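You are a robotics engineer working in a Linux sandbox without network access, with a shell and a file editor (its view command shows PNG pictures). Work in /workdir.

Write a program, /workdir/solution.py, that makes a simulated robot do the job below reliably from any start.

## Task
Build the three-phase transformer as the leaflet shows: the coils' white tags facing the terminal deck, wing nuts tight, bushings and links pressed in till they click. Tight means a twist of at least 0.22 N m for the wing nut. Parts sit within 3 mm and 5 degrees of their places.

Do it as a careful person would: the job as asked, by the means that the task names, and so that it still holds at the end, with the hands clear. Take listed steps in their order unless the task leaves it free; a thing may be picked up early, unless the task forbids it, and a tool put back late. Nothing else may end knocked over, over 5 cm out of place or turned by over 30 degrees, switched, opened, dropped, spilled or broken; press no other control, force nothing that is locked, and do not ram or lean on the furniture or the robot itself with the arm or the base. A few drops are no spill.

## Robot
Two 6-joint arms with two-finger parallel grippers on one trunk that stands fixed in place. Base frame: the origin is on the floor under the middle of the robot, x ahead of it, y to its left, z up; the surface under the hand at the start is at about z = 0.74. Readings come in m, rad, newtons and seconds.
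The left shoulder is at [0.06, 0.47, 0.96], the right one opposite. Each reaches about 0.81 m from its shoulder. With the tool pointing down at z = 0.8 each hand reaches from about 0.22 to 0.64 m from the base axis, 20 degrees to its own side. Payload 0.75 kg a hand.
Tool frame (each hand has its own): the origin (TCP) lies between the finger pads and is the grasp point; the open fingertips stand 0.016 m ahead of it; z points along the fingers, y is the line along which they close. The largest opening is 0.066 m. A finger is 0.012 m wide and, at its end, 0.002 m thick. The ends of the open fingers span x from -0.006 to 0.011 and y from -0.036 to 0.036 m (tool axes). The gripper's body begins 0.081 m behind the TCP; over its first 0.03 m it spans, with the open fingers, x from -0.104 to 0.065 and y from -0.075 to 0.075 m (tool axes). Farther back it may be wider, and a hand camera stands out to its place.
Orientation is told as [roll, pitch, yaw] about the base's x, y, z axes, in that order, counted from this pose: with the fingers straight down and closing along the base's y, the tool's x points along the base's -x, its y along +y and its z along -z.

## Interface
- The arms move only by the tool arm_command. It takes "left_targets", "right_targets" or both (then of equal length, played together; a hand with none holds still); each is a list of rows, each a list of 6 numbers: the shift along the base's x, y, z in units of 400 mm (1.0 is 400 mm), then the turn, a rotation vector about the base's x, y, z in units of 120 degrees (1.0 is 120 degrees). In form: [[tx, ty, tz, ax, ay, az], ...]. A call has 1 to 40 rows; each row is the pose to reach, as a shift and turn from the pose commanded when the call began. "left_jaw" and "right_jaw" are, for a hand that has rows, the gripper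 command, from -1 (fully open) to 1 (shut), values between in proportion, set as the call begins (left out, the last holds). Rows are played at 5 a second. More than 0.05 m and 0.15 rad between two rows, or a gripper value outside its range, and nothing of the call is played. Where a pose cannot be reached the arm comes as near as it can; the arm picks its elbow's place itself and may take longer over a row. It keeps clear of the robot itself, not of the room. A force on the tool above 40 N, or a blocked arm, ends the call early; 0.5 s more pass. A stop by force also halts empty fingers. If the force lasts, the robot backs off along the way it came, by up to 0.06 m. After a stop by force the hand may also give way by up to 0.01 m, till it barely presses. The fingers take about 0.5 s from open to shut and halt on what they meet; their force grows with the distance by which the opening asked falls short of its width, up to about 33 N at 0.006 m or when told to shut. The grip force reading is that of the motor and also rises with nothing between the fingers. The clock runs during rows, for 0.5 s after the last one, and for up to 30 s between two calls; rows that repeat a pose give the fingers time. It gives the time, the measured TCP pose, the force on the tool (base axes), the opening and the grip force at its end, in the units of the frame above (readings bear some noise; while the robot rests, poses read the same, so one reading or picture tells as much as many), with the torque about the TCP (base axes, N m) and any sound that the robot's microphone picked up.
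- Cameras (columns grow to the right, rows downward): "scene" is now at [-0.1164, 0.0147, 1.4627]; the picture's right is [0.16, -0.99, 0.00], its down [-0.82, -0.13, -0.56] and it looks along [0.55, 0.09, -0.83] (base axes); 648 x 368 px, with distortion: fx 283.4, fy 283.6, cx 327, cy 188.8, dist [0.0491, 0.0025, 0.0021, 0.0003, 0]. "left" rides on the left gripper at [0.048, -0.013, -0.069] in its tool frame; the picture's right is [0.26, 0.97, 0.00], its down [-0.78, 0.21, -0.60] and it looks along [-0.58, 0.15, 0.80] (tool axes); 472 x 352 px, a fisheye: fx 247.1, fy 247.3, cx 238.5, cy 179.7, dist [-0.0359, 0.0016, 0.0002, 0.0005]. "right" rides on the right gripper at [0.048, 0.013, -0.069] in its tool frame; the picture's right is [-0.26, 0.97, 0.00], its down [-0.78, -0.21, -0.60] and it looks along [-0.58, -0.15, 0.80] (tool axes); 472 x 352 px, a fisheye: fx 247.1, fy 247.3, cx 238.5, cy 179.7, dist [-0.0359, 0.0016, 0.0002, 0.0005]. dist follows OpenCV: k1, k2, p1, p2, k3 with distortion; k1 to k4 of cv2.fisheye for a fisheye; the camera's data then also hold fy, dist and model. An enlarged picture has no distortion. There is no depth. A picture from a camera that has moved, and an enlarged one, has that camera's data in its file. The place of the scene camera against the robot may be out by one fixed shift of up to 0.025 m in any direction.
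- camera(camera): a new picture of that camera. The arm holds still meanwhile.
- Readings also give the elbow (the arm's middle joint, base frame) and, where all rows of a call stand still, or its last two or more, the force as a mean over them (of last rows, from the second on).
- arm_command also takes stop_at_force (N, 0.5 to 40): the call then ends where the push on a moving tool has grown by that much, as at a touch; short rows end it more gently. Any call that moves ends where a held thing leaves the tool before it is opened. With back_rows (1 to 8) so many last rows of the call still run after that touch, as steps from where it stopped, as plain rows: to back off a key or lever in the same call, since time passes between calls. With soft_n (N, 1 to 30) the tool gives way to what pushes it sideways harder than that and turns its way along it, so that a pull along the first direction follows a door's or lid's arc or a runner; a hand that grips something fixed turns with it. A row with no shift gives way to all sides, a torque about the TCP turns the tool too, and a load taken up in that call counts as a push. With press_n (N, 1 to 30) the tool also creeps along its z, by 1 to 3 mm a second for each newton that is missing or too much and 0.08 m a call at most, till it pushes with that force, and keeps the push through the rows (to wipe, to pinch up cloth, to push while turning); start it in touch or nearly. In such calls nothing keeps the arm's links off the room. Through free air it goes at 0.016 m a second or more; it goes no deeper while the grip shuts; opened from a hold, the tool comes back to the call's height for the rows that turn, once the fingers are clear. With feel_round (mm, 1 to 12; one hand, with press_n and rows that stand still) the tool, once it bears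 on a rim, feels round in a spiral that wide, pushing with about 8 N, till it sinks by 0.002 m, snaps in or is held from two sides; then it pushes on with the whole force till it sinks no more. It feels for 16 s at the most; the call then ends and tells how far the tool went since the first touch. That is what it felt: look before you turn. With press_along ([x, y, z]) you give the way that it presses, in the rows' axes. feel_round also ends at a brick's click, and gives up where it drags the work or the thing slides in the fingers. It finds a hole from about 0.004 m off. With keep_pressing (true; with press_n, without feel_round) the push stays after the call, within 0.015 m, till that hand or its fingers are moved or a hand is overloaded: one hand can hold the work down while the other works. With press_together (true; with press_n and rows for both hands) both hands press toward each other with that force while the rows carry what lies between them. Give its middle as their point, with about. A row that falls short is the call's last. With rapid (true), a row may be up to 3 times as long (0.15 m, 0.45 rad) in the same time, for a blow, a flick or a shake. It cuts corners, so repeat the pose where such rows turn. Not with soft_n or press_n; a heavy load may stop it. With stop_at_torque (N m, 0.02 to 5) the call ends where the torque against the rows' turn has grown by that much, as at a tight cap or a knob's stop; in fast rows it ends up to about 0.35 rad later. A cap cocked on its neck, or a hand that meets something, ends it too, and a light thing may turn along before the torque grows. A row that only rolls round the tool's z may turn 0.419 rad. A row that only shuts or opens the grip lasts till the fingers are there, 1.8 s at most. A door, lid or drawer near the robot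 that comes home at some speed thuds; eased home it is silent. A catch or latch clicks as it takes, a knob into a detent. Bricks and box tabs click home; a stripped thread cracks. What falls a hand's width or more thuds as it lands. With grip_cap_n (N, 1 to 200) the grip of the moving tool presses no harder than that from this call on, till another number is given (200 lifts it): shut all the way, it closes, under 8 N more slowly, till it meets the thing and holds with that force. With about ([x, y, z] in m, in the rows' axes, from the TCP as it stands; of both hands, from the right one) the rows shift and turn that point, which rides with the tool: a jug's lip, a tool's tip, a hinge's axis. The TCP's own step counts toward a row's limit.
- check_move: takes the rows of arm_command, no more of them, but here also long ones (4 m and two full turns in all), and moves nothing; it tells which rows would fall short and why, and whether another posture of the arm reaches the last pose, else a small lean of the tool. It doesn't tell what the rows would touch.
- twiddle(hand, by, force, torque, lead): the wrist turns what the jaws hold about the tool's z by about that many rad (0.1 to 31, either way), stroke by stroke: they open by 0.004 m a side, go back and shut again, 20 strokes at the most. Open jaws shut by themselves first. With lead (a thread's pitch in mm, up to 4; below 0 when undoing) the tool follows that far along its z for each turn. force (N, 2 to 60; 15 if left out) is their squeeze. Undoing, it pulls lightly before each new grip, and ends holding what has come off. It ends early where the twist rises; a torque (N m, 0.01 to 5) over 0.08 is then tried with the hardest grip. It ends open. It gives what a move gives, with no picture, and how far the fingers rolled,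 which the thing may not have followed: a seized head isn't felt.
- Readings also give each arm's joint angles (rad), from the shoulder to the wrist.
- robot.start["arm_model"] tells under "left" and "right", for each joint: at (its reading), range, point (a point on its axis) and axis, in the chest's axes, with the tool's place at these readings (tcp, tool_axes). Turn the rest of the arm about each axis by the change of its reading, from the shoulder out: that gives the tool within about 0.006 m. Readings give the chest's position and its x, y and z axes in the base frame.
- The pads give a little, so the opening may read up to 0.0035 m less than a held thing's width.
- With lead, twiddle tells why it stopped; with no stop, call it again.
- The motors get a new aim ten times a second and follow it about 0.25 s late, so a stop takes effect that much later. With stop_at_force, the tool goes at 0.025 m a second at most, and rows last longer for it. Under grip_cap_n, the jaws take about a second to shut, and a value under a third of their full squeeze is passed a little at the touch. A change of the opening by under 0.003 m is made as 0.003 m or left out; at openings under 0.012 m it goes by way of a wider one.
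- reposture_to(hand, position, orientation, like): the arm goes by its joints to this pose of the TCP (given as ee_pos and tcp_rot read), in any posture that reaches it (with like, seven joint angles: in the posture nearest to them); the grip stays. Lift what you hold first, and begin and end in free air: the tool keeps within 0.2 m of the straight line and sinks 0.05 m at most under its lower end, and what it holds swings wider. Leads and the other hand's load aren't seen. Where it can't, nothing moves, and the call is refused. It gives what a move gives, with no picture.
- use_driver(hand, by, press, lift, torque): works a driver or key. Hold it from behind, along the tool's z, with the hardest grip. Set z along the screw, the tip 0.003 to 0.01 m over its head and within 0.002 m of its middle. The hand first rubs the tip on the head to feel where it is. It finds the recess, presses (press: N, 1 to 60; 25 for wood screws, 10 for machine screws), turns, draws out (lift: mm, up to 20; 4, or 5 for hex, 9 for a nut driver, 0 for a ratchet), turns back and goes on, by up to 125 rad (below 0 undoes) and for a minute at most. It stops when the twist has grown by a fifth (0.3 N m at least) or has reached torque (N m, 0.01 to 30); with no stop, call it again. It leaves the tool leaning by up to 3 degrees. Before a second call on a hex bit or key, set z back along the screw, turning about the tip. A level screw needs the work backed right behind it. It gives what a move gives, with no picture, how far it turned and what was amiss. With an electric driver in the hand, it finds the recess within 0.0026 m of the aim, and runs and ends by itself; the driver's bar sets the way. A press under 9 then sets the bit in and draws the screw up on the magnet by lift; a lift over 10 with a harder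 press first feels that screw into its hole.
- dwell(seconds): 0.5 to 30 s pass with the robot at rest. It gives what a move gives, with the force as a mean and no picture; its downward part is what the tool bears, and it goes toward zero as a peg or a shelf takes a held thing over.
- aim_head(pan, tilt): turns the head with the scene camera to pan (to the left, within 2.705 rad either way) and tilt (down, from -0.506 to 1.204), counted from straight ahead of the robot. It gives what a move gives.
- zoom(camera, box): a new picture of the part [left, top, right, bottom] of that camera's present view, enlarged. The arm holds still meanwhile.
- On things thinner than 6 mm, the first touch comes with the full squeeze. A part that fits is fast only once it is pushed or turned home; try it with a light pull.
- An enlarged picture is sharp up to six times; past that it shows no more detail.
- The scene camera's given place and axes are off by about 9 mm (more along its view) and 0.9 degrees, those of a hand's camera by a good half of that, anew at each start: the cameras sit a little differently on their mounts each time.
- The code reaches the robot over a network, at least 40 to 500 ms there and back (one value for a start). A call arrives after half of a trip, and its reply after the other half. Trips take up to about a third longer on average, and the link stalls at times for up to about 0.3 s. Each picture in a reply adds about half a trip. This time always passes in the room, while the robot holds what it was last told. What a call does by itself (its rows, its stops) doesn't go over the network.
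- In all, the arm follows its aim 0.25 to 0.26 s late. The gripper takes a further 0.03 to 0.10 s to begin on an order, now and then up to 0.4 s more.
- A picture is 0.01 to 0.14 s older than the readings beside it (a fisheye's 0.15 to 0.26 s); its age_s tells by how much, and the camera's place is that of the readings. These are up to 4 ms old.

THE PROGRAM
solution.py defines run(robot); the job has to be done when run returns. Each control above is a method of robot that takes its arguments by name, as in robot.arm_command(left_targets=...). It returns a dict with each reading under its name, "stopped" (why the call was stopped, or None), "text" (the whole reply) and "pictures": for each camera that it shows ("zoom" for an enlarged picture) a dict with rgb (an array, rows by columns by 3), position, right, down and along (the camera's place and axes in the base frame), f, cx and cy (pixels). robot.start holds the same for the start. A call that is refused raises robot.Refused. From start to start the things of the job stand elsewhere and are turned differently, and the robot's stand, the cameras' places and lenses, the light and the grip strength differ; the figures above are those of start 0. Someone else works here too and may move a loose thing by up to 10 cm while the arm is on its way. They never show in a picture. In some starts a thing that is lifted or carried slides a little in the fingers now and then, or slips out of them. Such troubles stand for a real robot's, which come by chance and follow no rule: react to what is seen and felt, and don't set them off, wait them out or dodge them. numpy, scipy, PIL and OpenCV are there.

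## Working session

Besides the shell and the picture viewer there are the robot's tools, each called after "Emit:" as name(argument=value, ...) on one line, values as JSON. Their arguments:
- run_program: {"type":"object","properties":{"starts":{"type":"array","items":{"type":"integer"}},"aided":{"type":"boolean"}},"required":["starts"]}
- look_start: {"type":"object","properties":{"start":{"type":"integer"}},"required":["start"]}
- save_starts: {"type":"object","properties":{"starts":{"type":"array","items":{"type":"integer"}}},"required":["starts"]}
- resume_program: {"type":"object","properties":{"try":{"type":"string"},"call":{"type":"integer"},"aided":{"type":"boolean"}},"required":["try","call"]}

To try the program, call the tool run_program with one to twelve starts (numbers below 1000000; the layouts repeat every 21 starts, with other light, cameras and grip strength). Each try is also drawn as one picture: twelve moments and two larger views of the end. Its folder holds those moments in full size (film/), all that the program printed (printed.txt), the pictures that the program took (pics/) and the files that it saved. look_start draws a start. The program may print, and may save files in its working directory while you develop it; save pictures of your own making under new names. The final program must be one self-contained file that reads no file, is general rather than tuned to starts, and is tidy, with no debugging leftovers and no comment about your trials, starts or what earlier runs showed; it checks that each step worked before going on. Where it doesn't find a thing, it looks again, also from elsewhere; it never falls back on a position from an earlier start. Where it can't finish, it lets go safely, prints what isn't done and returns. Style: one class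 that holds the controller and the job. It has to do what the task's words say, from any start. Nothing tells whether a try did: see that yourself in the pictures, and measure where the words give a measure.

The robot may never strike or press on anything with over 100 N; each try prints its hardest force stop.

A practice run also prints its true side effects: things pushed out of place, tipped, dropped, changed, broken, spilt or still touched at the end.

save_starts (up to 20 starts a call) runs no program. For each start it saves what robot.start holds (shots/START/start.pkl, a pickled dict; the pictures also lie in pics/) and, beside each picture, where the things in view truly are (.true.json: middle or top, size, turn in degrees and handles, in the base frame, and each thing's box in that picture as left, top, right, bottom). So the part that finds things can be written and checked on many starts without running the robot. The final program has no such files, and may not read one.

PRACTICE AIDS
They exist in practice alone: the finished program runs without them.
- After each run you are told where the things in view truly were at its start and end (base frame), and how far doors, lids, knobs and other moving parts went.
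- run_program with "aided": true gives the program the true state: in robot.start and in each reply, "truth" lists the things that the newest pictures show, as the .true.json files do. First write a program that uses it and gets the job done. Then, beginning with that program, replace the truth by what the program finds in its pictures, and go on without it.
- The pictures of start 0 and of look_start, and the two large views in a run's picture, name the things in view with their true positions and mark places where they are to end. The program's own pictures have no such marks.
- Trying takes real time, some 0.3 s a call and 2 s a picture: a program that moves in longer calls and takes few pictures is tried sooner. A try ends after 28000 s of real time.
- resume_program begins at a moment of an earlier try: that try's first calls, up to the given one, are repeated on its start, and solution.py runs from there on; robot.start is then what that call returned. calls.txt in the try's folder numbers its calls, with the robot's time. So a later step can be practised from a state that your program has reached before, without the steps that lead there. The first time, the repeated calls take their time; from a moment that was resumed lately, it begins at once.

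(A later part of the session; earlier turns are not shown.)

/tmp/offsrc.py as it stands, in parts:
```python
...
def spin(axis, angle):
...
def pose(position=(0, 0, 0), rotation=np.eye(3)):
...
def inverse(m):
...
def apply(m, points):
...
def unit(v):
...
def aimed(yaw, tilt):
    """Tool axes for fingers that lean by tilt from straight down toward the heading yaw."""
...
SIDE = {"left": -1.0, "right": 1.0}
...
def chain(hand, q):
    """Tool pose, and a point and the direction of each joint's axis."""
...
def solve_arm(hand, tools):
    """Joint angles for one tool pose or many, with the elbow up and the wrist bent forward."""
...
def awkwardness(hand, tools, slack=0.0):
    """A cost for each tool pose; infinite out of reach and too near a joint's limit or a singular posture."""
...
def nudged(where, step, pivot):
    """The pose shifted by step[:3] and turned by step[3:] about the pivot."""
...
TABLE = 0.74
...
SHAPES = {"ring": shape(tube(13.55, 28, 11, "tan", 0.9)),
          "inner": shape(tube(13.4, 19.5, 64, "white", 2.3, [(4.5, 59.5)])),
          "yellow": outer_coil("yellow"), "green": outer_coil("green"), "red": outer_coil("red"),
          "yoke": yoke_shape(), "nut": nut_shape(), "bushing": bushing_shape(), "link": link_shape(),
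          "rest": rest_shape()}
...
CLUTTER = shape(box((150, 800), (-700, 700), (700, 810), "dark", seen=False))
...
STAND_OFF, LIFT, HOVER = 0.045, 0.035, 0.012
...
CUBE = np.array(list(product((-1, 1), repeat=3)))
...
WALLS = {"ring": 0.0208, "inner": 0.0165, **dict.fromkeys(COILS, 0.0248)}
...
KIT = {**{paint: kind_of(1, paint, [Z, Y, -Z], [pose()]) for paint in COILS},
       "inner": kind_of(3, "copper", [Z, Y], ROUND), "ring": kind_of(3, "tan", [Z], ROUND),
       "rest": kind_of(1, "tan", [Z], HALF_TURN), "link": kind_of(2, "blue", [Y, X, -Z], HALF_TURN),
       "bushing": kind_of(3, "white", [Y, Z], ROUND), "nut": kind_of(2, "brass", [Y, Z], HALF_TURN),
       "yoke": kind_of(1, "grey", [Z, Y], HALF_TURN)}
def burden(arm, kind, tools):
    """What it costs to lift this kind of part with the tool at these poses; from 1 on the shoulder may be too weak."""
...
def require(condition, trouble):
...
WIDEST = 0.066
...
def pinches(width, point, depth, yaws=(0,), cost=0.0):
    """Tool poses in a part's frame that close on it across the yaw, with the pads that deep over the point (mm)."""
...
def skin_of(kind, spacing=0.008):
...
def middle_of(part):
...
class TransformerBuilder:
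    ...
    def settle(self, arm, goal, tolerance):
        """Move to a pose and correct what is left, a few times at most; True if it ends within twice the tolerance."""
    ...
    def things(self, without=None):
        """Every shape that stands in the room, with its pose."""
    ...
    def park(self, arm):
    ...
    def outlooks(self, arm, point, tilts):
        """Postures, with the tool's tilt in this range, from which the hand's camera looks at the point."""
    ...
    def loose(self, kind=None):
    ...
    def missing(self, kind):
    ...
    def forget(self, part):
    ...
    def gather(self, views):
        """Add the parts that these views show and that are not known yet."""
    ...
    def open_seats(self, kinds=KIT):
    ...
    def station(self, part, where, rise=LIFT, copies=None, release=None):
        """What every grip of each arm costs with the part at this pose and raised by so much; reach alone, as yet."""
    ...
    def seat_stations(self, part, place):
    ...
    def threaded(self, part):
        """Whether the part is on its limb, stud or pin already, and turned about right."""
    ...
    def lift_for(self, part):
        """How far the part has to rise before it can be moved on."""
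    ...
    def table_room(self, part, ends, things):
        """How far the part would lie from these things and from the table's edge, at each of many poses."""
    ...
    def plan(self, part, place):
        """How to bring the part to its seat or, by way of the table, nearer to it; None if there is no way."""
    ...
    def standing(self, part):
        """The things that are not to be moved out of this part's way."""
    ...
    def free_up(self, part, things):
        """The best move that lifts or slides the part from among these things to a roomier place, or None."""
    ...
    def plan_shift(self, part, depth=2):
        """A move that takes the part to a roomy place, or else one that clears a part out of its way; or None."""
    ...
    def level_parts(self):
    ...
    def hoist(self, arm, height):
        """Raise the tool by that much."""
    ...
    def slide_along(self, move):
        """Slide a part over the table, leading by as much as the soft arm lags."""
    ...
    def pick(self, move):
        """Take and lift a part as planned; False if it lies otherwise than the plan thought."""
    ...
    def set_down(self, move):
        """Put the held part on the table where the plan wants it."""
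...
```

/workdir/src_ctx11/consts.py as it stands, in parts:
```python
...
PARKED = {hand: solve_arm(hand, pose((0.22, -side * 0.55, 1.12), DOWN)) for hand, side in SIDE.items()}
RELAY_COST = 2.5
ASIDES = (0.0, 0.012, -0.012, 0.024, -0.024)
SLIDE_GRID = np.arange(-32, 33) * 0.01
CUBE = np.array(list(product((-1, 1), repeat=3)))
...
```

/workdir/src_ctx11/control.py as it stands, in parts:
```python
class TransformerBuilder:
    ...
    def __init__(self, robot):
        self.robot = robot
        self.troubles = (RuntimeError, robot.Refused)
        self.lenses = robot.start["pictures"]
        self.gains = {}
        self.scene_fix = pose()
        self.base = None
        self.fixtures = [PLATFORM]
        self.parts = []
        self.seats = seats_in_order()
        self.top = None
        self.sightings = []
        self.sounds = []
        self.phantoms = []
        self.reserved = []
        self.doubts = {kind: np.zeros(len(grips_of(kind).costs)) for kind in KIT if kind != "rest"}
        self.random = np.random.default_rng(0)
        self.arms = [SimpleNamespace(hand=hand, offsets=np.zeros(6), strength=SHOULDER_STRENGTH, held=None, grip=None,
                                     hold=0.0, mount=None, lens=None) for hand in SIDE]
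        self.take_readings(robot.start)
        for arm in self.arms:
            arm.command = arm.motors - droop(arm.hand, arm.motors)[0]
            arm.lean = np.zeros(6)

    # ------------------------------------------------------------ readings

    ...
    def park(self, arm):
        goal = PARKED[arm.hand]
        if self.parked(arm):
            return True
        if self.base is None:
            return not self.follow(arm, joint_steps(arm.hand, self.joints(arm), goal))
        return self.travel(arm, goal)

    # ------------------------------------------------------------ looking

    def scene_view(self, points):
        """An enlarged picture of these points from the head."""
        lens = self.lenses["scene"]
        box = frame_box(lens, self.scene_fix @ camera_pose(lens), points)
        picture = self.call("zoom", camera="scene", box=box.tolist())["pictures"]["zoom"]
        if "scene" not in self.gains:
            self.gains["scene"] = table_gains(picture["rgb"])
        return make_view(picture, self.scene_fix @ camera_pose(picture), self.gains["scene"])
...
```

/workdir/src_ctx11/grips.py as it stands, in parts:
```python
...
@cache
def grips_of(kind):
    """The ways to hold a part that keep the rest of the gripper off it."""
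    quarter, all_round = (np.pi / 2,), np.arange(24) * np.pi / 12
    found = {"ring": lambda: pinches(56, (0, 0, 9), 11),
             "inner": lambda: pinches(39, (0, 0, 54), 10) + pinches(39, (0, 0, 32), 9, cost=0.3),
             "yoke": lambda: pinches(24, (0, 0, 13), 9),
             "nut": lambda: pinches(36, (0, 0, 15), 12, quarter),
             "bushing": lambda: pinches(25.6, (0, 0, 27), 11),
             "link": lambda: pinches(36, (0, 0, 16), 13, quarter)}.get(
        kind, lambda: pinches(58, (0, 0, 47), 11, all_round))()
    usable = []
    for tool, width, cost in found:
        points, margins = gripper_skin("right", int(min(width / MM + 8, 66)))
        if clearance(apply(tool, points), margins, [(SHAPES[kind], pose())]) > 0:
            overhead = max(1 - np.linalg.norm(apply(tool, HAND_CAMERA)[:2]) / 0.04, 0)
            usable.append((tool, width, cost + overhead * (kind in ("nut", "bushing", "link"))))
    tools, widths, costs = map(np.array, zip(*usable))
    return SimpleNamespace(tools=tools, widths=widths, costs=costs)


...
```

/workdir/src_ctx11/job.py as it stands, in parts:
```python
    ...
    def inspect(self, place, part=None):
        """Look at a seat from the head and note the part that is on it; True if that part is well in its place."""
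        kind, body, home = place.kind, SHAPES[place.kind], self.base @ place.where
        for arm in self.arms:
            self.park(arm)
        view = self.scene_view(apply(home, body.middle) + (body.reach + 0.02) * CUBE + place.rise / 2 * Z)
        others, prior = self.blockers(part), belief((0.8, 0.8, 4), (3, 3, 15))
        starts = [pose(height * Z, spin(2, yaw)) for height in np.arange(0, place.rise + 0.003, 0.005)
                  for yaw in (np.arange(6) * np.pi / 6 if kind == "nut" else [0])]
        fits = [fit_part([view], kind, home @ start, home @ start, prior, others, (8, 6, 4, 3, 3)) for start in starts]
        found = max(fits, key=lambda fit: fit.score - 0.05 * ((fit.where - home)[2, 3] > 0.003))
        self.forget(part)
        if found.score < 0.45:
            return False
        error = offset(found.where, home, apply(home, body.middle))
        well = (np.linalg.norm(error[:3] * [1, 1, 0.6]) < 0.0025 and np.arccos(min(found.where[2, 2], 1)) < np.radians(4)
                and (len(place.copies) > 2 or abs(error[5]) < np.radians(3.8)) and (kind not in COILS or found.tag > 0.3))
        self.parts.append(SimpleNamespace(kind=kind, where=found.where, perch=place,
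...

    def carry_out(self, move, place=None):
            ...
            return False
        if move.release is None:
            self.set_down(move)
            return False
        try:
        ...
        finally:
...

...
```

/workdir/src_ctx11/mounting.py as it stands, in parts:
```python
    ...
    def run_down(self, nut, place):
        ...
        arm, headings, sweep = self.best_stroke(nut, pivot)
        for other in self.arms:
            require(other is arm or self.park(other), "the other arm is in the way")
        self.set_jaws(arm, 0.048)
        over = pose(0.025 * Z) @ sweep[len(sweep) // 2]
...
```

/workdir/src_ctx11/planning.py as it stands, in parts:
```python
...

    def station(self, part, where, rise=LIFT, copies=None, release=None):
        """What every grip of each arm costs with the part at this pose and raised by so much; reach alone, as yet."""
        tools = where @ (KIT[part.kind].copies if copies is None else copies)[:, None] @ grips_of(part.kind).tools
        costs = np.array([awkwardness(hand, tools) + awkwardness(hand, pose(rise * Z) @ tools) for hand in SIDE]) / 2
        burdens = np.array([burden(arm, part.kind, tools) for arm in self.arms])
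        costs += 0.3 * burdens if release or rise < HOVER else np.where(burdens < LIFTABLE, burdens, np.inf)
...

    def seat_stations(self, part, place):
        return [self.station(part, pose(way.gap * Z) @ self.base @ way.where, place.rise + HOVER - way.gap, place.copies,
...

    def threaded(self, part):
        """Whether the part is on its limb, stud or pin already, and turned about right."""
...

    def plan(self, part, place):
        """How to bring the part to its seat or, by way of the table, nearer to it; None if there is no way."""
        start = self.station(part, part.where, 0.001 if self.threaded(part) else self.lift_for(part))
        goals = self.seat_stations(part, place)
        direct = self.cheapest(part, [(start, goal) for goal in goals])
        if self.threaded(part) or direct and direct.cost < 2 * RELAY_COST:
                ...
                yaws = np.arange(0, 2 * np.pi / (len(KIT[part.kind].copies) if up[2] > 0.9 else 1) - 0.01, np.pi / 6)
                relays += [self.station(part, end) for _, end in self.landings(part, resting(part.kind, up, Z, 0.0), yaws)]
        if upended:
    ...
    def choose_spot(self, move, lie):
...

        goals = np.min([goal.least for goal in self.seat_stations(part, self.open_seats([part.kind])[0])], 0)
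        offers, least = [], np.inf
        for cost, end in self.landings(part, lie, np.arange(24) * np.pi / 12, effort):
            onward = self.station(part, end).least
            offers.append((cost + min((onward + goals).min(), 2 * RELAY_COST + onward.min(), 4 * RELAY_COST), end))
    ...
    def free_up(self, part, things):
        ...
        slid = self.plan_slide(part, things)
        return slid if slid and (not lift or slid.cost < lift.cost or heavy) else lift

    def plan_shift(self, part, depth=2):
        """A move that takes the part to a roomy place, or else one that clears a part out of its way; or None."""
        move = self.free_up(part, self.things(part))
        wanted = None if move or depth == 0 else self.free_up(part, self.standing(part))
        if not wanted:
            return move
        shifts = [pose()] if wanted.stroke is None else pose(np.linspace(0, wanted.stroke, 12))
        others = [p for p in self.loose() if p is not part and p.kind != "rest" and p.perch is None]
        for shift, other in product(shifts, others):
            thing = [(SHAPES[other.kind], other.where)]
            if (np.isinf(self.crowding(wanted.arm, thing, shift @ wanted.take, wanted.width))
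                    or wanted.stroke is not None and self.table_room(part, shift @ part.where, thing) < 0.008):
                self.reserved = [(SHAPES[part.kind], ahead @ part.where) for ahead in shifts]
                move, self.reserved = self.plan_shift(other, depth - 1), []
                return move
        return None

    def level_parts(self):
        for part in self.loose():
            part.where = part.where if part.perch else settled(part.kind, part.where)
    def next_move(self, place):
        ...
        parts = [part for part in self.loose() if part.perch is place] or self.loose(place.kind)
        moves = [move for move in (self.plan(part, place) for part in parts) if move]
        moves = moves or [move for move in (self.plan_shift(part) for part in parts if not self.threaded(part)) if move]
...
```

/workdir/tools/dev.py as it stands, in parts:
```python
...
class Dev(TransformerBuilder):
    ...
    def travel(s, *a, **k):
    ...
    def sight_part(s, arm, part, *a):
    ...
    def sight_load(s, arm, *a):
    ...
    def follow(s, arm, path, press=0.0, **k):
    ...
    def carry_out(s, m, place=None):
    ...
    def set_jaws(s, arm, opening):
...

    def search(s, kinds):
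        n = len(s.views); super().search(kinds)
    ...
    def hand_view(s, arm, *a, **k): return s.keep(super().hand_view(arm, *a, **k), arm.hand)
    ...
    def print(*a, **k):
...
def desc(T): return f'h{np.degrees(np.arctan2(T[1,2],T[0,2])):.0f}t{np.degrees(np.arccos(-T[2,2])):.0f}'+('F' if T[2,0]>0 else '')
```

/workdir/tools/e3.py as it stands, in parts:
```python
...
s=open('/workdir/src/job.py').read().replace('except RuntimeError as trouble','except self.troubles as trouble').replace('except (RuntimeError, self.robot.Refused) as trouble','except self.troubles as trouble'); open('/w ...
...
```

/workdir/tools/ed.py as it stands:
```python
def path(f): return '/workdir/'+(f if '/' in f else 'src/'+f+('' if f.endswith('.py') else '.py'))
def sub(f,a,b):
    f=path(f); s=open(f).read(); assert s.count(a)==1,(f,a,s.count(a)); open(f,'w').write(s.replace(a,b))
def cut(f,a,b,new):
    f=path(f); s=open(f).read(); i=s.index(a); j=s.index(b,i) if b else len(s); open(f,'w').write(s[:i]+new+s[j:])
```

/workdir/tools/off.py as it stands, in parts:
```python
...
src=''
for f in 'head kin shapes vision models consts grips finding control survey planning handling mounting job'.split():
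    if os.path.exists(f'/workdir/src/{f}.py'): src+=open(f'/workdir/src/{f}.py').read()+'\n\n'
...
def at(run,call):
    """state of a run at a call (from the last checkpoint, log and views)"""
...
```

```bash
cd /workdir && cat > src/raking.py <<'EOF'
    # ------------------------------------------------------------ raking parts out from behind the base

    def behind_base(self, part):
        x, y, _ = apply(inverse(self.base), middle_of(part))
        return 0.03 < x < 0.14 and abs(y) < 0.13

    def rake_room(self, arm, hold, tool, things):
        """How clear of these things the hand stays, with a bushing held at this pose for a rake."""
        cost, load = awkwardness(arm.hand, tool), apply(hold, skin_of("bushing", 0.004))
        if np.isinf(cost):
            return -np.inf
        return min(self.room(arm, solve_arm(arm.hand, tool), 0.024, things, 0.01, load)) - 0.001 * cost

    def wriggle(self, arm, hold, tool, things, spread, enough):
        """Turn the tool a little about the rake's tip if that gives it more room; returns the room and the pose."""
        tip, q = apply(tool @ hold, RAKE_TIP), solve_arm(arm.hand, tool)
        room = self.rake_room(arm, hold, tool, things)
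        for twist in self.random.normal(0, spread, (24, 3)):
            turned = nudged(tool, np.r_[0, 0, 0, twist], tip)
            if room < enough and np.abs(solve_arm(arm.hand, turned) - q).max() < 7 * spread:
                room, tool = max((room, tool), (self.rake_room(arm, hold, turned, things), turned), key=lambda pair: pair[0])
        return room, tool

    def rake_exit(self, arm, hold, tool, things):
        """Tool poses that raise the rake from here into free air; None if there is no such way."""
        tools = [tool]
        while len(tools) < 24:
            room, tool = self.wriggle(arm, hold, pose(0.007 * Z) @ tools[-1], things, 0.035, 0.008 if len(tools) > 4 else 0.002)
            tools.append(tool)
            if room < SNUG or room > 0.007 and len(tools) > 5:
                break
        return np.array(tools) if room > 0.002 else None

    def rake_offers(self, arm, hold, part, ahead, things):
        """Some tool poses that have the rake's tip in the part's bore, or else beyond the part: room and pose of each."""
        points = apply(part.where, skin_of(part.kind, 0.004)) - middle_of(part)
        yaw, tilt, roll, beyond = self.random.uniform((-np.pi, 0, -np.pi, 0.006), (np.pi, 1, np.pi, 0.016), (60000, 4)).T
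        beyond -= (points @ ahead)[np.abs(points @ np.cross(Z, ahead)) < 0.005].min()
        tips = middle_of(part) - np.outer(beyond, ahead) * (part.kind not in WALLS or abs(part.where[2, 2]) < 0.9)
        tips[:, 2] = np.maximum(tips[:, 2] + points[:, 2].max() - 0.014, TABLE + 0.006)
        tools = pose(tips, aimed(yaw, tilt) @ spin(2, roll)) @ pose(-RAKE_TIP) @ inverse(hold)
        offers = [(self.rake_room(arm, hold, tool, things), tool) for tool in tools[np.isfinite(awkwardness(arm.hand, tools))][:1200]]
        for spread, count in ((0.14, 20), (0.09, 14), (0.05, 10), (0.025, 8)):
            offers.sort(key=lambda offer: -offer[0])
            offers = [self.wriggle(arm, hold, tool, things, spread, 0.003) for _, tool in offers[:count]]
        return [offer for offer in offers if offer[0] > SNUG]

    def plan_rake(self, part, things, hands):
        """The best stroke that draws the part along behind the base, by any of these arms with these holds; or None."""
        moves = []
        for arm, hold in hands:
            way = (apply(self.base, (0.07, -0.17 * SIDE[arm.hand], 0)) - middle_of(part)) * [1, 1, 0]
            shifts = pose(np.arange(0, min(np.linalg.norm(way), 0.16), 0.008)[:, None] * unit(way))
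            free = self.table_room(part, shifts @ part.where, things[len(self.fixtures) + 1:]) > 0
            rooms = [things + [(SHAPES[part.kind], shift @ part.where)] for shift in shifts]
            for least, take in self.rake_offers(arm, hold, part, unit(way), rooms[0]):
                path = [take]
                while len(path) < len(shifts) and free[len(path)]:
                    room, tool = self.wriggle(arm, hold, shifts[1] @ path[-1], rooms[len(path)], 0.03, 0.002)
                    if room < SNUG:
                        break
                    least, path = min(least, room), path + [tool]
                entry, leaving = (self.rake_exit(arm, hold, path[i], rooms[i]) for i in (0, len(path) - 1))
                if len(path) > 3 and entry is not None and leaving is not None:
                    moves.append(SimpleNamespace(cost=5.5 - 0.12 * len(path) - 150 * min(least, 0.002), part=part, arm=arm,
                                                 take=take, grip=None, width=0.024, release=None, way="rake", hold=hold,
                                                 stroke=shifts[len(path) - 1, :3, 3], entry=entry[::-1],
                                                 path=np.array(path), leaving=leaving))
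        return min(moves, key=lambda move: move.cost, default=None)

    def fetch_rake(self, arm, hold):
        """Take a bushing into this hand so that it sits as the hold says; returns the move that would put it back."""
        others = np.abs(grips_of("bushing").tools @ hold - pose()).max((1, 2)) > 1e-6
        for _ in range(6):
            self.level_parts()
            stop = self.station("bushing", pose((0.4, -0.25 * SIDE[arm.hand], 0.95), spin(0, np.pi)),
                                release=SimpleNamespace(cost=0.0))
            stop.costs[[other is not arm for other in self.arms]] = stop.costs[..., others] = np.inf
            stop.least = stop.costs.min(1)
            move = min(filter(None, (self.plan(part, [stop]) for part in self.loose("bushing"))),
                       key=lambda move: move.cost, default=None)
            require(move, "there is no bushing to rake with")
            if move.release is None:
                self.carry_out(move)
            elif self.make_room(arm) and self.pick(move):
                move.end, move.put = move.part.where, move.part.where @ inverse(arm.grip)
                return move
        raise RuntimeError("no bushing could be taken to rake with")

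    def rake(self, move):
        """Bring the rake down into the part or beyond it, draw it along and raise it again."""
        arm, part = move.arm, move.part
        hover = min(int((SHAPES[part.kind].reach + 0.012) / 0.007), 3)
        require(self.travel(arm, solve_arm(arm.hand, move.entry[0]), 0.008), "no way to the part")
        self.follow(arm, list(solve_arm(arm.hand, move.entry[:-hover])))
        found = self.sight_part(arm, part, 0.008)
        change = (middle_of(SimpleNamespace(kind=part.kind, where=found.where)) - middle_of(part)) * [1, 1, 0]
        shift = pose(change * (found.score > 0.5 and np.linalg.norm(change) < 0.008))
        self.settle(arm, shift @ move.entry[-hover - 1], 0.0015)
        for tools in [move.entry[-hover:], *np.array_split(move.path, len(move.path) // 3), move.leaving]:
            if self.follow(arm, list(solve_arm(arm.hand, shift @ tools))):
                self.hoist(arm, 0.03)
                break

    def rake_out(self, move):
        """Draw a part out from behind the base with a bushing for a rake, and put the bushing back."""
        arm, kind, place = move.arm, move.part.kind, middle_of(move.part)
        part, back, stroke = move.part, self.fetch_rake(arm, move.hold), np.zeros(3)
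        for _ in range(8):
            self.forget(part)
            self.look_down(arm, place + stroke / 2, (0.07, 0.08 + abs(stroke[1]) / 2, 0.03))
            require(not self.missing(kind), "the part is not where it was thought to be")
            self.level_parts()
            part = min(self.loose(kind), key=lambda other: np.linalg.norm(middle_of(other) - place))
            require(self.sight_load(arm), "the rake does not sit right in the fingers")
            move = self.behind_base(part) and self.plan_rake(part, self.things(part), [(arm, arm.grip)])
            if not move:
                break
            self.rake(move)
            place, stroke = middle_of(part), move.stroke
        self.set_down(back)
EOF
sed -i 's/planning handling mounting/planning handling raking mounting/' build.sh tools/off.py
cd tools && cat > e_.py <<'EOF'
from ed import *
sub('grips', '''"bushing": lambda: pinches(25.6, (0, 0, 27), 11),''', '''"bushing": lambda: pinches(25.6, (0, 0, 27), 11) + RAKE_GRIPS,''')
sub('grips', '''@cache
def grips_of(kind):''', '''RAKE_GRIPS = [grip for grip in pinches(23.4, (0, 0, 5), 11, cost=3.0) if 0.7 < grip[0][2, 2] < 0.85]
RAKE_TIP = 0.053 * Z


@cache
def grips_of(kind):''')
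sub('consts', 'RELAY_COST = 2.5\n', 'RELAY_COST = 2.5\nSNUG = -0.0025\n')
sub('planning', 'def station(self, part, where, rise=LIFT', 'def station(self, kind, where, rise=LIFT')
sub('planning', '''"""What every grip of each arm costs with the part at this pose and raised by so much; reach alone, as yet."""
        tools = where @ (KIT[part.kind].copies if copies is None else copies)[:, None] @ grips_of(part.kind).tools''',
 '''"""What every grip of each arm costs with such a part at this pose and raised by so much; reach alone, as yet."""
        tools = where @ (KIT[kind].copies if copies is None else copies)[:, None] @ grips_of(kind).tools''')
sub('planning', 'burden(arm, part.kind, tools) for arm in self.arms])', 'burden(arm, kind, tools) for arm in self.arms])')
cut('planning', '    def seat_stations(', '    def threaded', '''    def seat_stations(self, place):
        return [self.station(place.kind, pose(way.gap * Z) @ self.base @ way.where, place.rise + HOVER - way.gap,
                             place.copies, way) for way in place.releases]

''')
sub('planning', '''    def plan(self, part, place):
        """How to bring the part to its seat or, by way of the table, nearer to it; None if there is no way."""
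        start = self.station(part, part.where, 0.001 if self.threaded(part) else self.lift_for(part))
        goals = self.seat_stations(part, place)
''', '''    def plan(self, part, goals):
        """How to bring the part to one of these stations or, by way of the table, nearer; None if there is no way."""
        start = self.station(part.kind, part.where, 0.001 if self.threaded(part) else self.lift_for(part))
''')
sub('planning', 'relays += [self.station(part, end) for', 'relays += [self.station(part.kind, end) for')
sub('planning', 'self.seat_stations(part, self.open_seats([part.kind])[0])', 'self.seat_stations(self.open_seats([part.kind])[0])')
sub('planning', 'onward = self.station(part, end).least', 'onward = self.station(part.kind, end).least')
sub('planning', '(self.plan(part, place) for part in parts)', '(self.plan(part, self.seat_stations(place)) for part in parts)')
sub('planning', '''        return slid if slid and (not lift or slid.cost < lift.cost or heavy) else lift
''', '''        move = slid if slid and (not lift or slid.cost < lift.cost or heavy) else lift
        if (not move or move.cost > 3.5) and self.behind_base(part) and any(p is not part for p in self.loose("bushing")):
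            return self.plan_rake(part, things, list(product(self.arms, RAKE_HOLDS))) or move
        return move
''')
sub('grips', 'RAKE_TIP = 0.053 * Z', 'RAKE_HOLDS, RAKE_TIP = [inverse(tool) for tool, _, _ in RAKE_GRIPS[1:]], 0.053 * Z')
cut('planning', '    def plan_shift(', '    def level_parts', '''    def plan_shift(self, part, depth=2):
        """A move that takes the part to a roomy place, or else one that clears a part out of its way; or None."""
        move = self.free_up(part, self.things(part))
        wanted = None if move and move.cost < 4.5 or depth == 0 else self.free_up(part, self.standing(part))
        if not wanted or move and move.cost < wanted.cost + 0.7:
            return move
        shifts = [pose()] if wanted.stroke is None else pose(np.linspace(0, wanted.stroke, 12))
        others = [p for p in self.loose() if p is not part and p.kind != "rest" and p.perch is None]
        for shift, other in product(shifts, others):
            thing, tools = [(SHAPES[other.kind], other.where)], shift @ wanted.take @ pose(np.outer((0, -STAND_OFF), Z))
            if (any(self.room(wanted.arm, q, wanted.width + 0.008, thing, 0.004)[0] < 0.003
                    for q in solve_arm(wanted.arm.hand, tools))
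                    or wanted.stroke is not None and self.table_room(part, shift @ part.where, thing) < 0.008):
                self.reserved = [(SHAPES[part.kind], ahead @ part.where) for ahead in shifts]
                clearing, self.reserved = self.plan_shift(other, depth - 1), []
                return clearing or move
        return move

''')
sub('job', '''        for arm in self.arms:
            require(arm is move.arm or self.park(arm), "the other arm is in the way")
        if move.stroke is not None:
            self.slide_along(move)
''', '''        self.make_room(move.arm)
        if move.stroke is not None:
            (self.rake_out if move.way == "rake" else self.slide_along)(move)
''')
sub('mounting', '''        for other in self.arms:
            require(other is arm or self.park(other), "the other arm is in the way")
''', '''        self.make_room(arm)
''')
sub('control', '''    # ------------------------------------------------------------ looking
''', '''    def make_room(self, arm):
        require(all(other is arm or self.park(other) for other in self.arms), "the other arm is in the way")

    # ------------------------------------------------------------ looking
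''')
sub('raking', '''            if move.release is None:
                self.carry_out(move)
            elif self.make_room(arm) and self.pick(move):''', '''            self.make_room(move.arm)
            if move.release is None:
                self.carry_out(move)
            elif self.pick(move):''')
cut('survey', '    def search(', None, '''    def look_down(self, arm, point, halves):
        """Add the parts that the hand's camera shows, from as steeply above as may be, in a box round the point."""
        postures = self.outlooks(arm, point, (-0.6, 0.7))
        slants = [unit((chain(arm.hand, q)[0] @ arm.lens)[:3, 3] - point)[2] for q in postures]
        if slants and self.travel(arm, postures[np.argmax(slants)], 0.025):
            self.gather([self.hand_view(arm, point + CUBE * halves)])

    def search(self, kinds):
        """Look from the hands, behind the base first, till no part of these kinds is missing."""
        points = [apply(self.base, (0.075, y, 0)) for y in (-0.07, 0.07)]
        points += [np.array([x, y, TABLE]) for y in (-0.17, -0.44, 0.17, 0.44) for x in (0.62, 0.36)]
        known, self.fixtures = self.fixtures, self.fixtures + [(CLUTTER, pose())]
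        for point in points:
            if not any(map(self.missing, kinds)):
                break
            arm, other = sorted(self.arms, key=lambda arm: SIDE[arm.hand] * point[1])
            self.park(other)
            self.set_jaws(arm, WIDEST)
            self.look_down(arm, point, (0.14, 0.15, 0))
        self.fixtures = known
''')
sub('job', '''np.arccos(min(found.where[2, 2], 1)) < np.radians(4)
''', '''(kind == "nut" or found.where[2, 2] > np.cos(0.07))
''')
EOF
python e_.py; grep -n "\.station(\|seat_stations(\|\.plan(" ../src/*.py ../tools/dev.py ../exp/common.py pl1.py | cut -c1-150
cat > t_.py <<'EOF'
from off import *
print([round(np.degrees(np.arctan2(h[0,2],h[2,2]))) for h in [inverse(t) for t,_,_ in RAKE_GRIPS]], len(grips_of('bushing').costs))
for run,call in (('032_start11',58),('033_start14',62),('033_start15',58),('033_start18',63),('033_start19',59),('032_start21',60)):
    try: s=at(run,call)
    except Exception as e: print(run,e); continue
    s.level_parts()
    for p in s.loose():
        if not s.behind_base(p): continue
        for arm in s.arms:
          for tool,_,_ in RAKE_GRIPS:
            h=inverse(tool); t=time.time(); m=s.plan_rake(p,s.standing(p),[(arm,h)])
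            if m: print(run,p.kind,(middle_of(p)*1000).round(),arm.hand,round(np.degrees(np.arctan2(h[0,2],h[2,2]))),f'{m.cost:.1f}',desc(m.take),desc(m.path[-1]),(m.stroke*1000).round(),len(m.entry),len(m.leaving),f'{s.rake_room(arm,h,m.take,s.things())*1000:.1f}',f'{time.time()-t:.0f}s',flush=True)
EOF
timeout 560 python t_.py 2>&1 | cut -c1-200
```

```text
../src/planning.py:16:    def seat_stations(self, place):
../src/planning.py:17:        return [self.station(place.kind, pose(way.gap * Z) @ self.base @ way.where, place.rise + HOVER - way.gap,
../src/planning.py:98:        start = self.station(part.kind, part.where, 0.001 if self.threaded(part) else self.lift_for(part))
../src/planning.py:106:                relays += [self.station(part.kind, end) for _, end in self.landings(part, resting(part.kind, up, Z, 0.0), yaws)
../src/planning.py:164:        goals = np.min([goal.least for goal in self.seat_stations(self.open_seats([part.kind])[0])], 0)
../src/planning.py:167:            onward = self.station(part.kind, end).least
../src/planning.py:306:        moves = [move for move in (self.plan(part, self.seat_stations(place)) for part in parts) if move]
../src/raking.py:76:            stop = self.station("bushing", pose((0.4, -0.25 * SIDE[arm.hand], 0.95), spin(0, np.pi)),
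../src/raking.py:80:            move = min(filter(None, (self.plan(part, [stop]) for part in self.loose("bushing"))),
[35, 45, -45, -35] 40
033_start14 red [640. -64. 768.] left 35 5.4 h-36t60 h-25t57 [ 1. 24. -0.] 6 6 -2.3 4s
033_start14 red [640. -64. 768.] right 35 2.8 h31t36 h25t27 [   4. -152.   -0.] 6 6 5.4 7s
033_start14 red [640. -64. 768.] right 45 2.8 h37t40 h19t36 [   4. -152.   -0.] 6 6 4.1 7s
033_start14 red [640. -64. 768.] right -45 2.8 h18t39F h18t34F [   4. -152.   -0.] 6 6 3.7 6s
033_start14 red [640. -64. 768.] right -35 2.8 h22t35F h-1t26F [   4. -152.   -0.] 6 6 5.1 6s
033_start14 bushing [ 641. -177.  753.] right 35 4.1 h65t31 h65t31 [  3. -64.  -0.] 6 6 3.6 5s
033_start14 bushing [ 641. -177.  753.] right 45 4.1 h70t46 h70t46 [  3. -64.  -0.] 6 6 4.1 4s
033_start14 bushing [ 641. -177.  753.] right -45 4.1 h72t41F h72t41F [  3. -64.  -0.] 6 6 4.7 4s
033_start14 bushing [ 641. -177.  753.] right -35 4.1 h76t40F h76t40F [  3. -64.  -0.] 6 6 4.0 5s
033_start15 max() iterable argument is empty
033_start18 red [646. -76. 768.] right 35 2.8 h20t37 h11t28 [  -1. -152.   -0.] 6 6 5.3 6s
033_start18 red [646. -76. 768.] right 45 2.9 h19t43 h24t34 [  -1. -152.   -0.] 6 6 3.7 7s
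033_start18 red [646. -76. 768.] right -45 2.8 h64t41F h71t40F [  -1. -152.   -0.] 6 6 3.6 6s
033_start18 red [646. -76. 768.] right -35 2.8 h7t38F h11t25F [  -1. -152.   -0.] 6 6 4.9 6s
033_start19 inner [649.  20. 772.] left 35 4.0 h-34t43 h-39t35 [ -3. 112.  -0.] 6 6 -1.8 11s
033_start19 inner [649.  20. 772.] left 45 3.8 h-52t47 h-45t45 [ -3. 112.  -0.] 6 6 -0.6 12s
033_start19 inner [649.  20. 772.] left -45 3.8 h-54t47F h-49t45F [ -3. 112.  -0.] 6 6 -0.4 12s
033_start19 inner [649.  20. 772.] left -35 3.9 h-51t43F h-47t35F [ -3. 112.  -0.] 6 6 -1.6 12s
033_start19 inner [649.  20. 772.] right -45 3.3 h33t52F h-16t46F [  -4. -152.   -0.] 6 6 -1.6 15s
032_start21 red [642. -18. 768.] left 35 3.7 h-50t51 h-48t49 [-4. 96. -0.] 6 6 1.8 6s
032_start21 red [642. -18. 768.] left 45 3.6 h-53t54 h-53t54 [-4. 96. -0.] 6 6 3.1 6s
032_start21 red [642. -18. 768.] left -45 3.6 h-52t51F h-52t51F [-4. 96. -0.] 6 6 3.4 4s
032_start21 red [642. -18. 768.] left -35 3.6 h-49t49F h-49t49F [-4. 96. -0.] 6 6 2.2 6s
032_start21 red [642. -18. 768.] right 35 2.9 h38t44 h15t36 [  -4. -152.   -0.] 6 6 1.5 9s
032_start21 red [642. -18. 768.] right 45 2.9 h37t47 h-18t38 [  -4. -152.   -0.] 6 6 1.7 10s
032_start21 red [642. -18. 768.] right -45 3.0 h35t49F h19t32F [  -4. -152.   -0.] 6 6 0.6 9s
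032_start21 red [642. -18. 768.] right -35 3.0 h37t43F h19t29F [  -4. -152.   -0.] 6 6 0.7 8s
032_start21 bushing [ 626. -209.  753.] right 35 4.5 h63t29 h63t29 [  8. -39.  -0.] 6 6 8.0 4s
032_start21 bushing [ 626. -209.  753.] right 45 4.5 h76t40 h76t40 [  8. -39.  -0.] 6 6 8.1 4s
032_start21 bushing [ 626. -209.  753.] right -45 4.5 h75t35F h75t35F [  8. -39.  -0.] 6 6 8.3 4s
032_start21 bushing [ 626. -209.  753.] right -35 4.5 h69t28F h69t28F [  8. -39.  -0.] 6 6 8.0 4s
```

```bash
cd /workdir; wc -l src/*.py
```

```text
    41 src/consts.py
   337 src/control.py
   184 src/finding.py
   110 src/grips.py
   213 src/handling.py
    11 src/head.py
   125 src/job.py
   142 src/kin.py
   116 src/models.py
   182 src/mounting.py
   317 src/planning.py
   122 src/raking.py
   151 src/shapes.py
    98 src/survey.py
   188 src/vision.py
  2337 total
```

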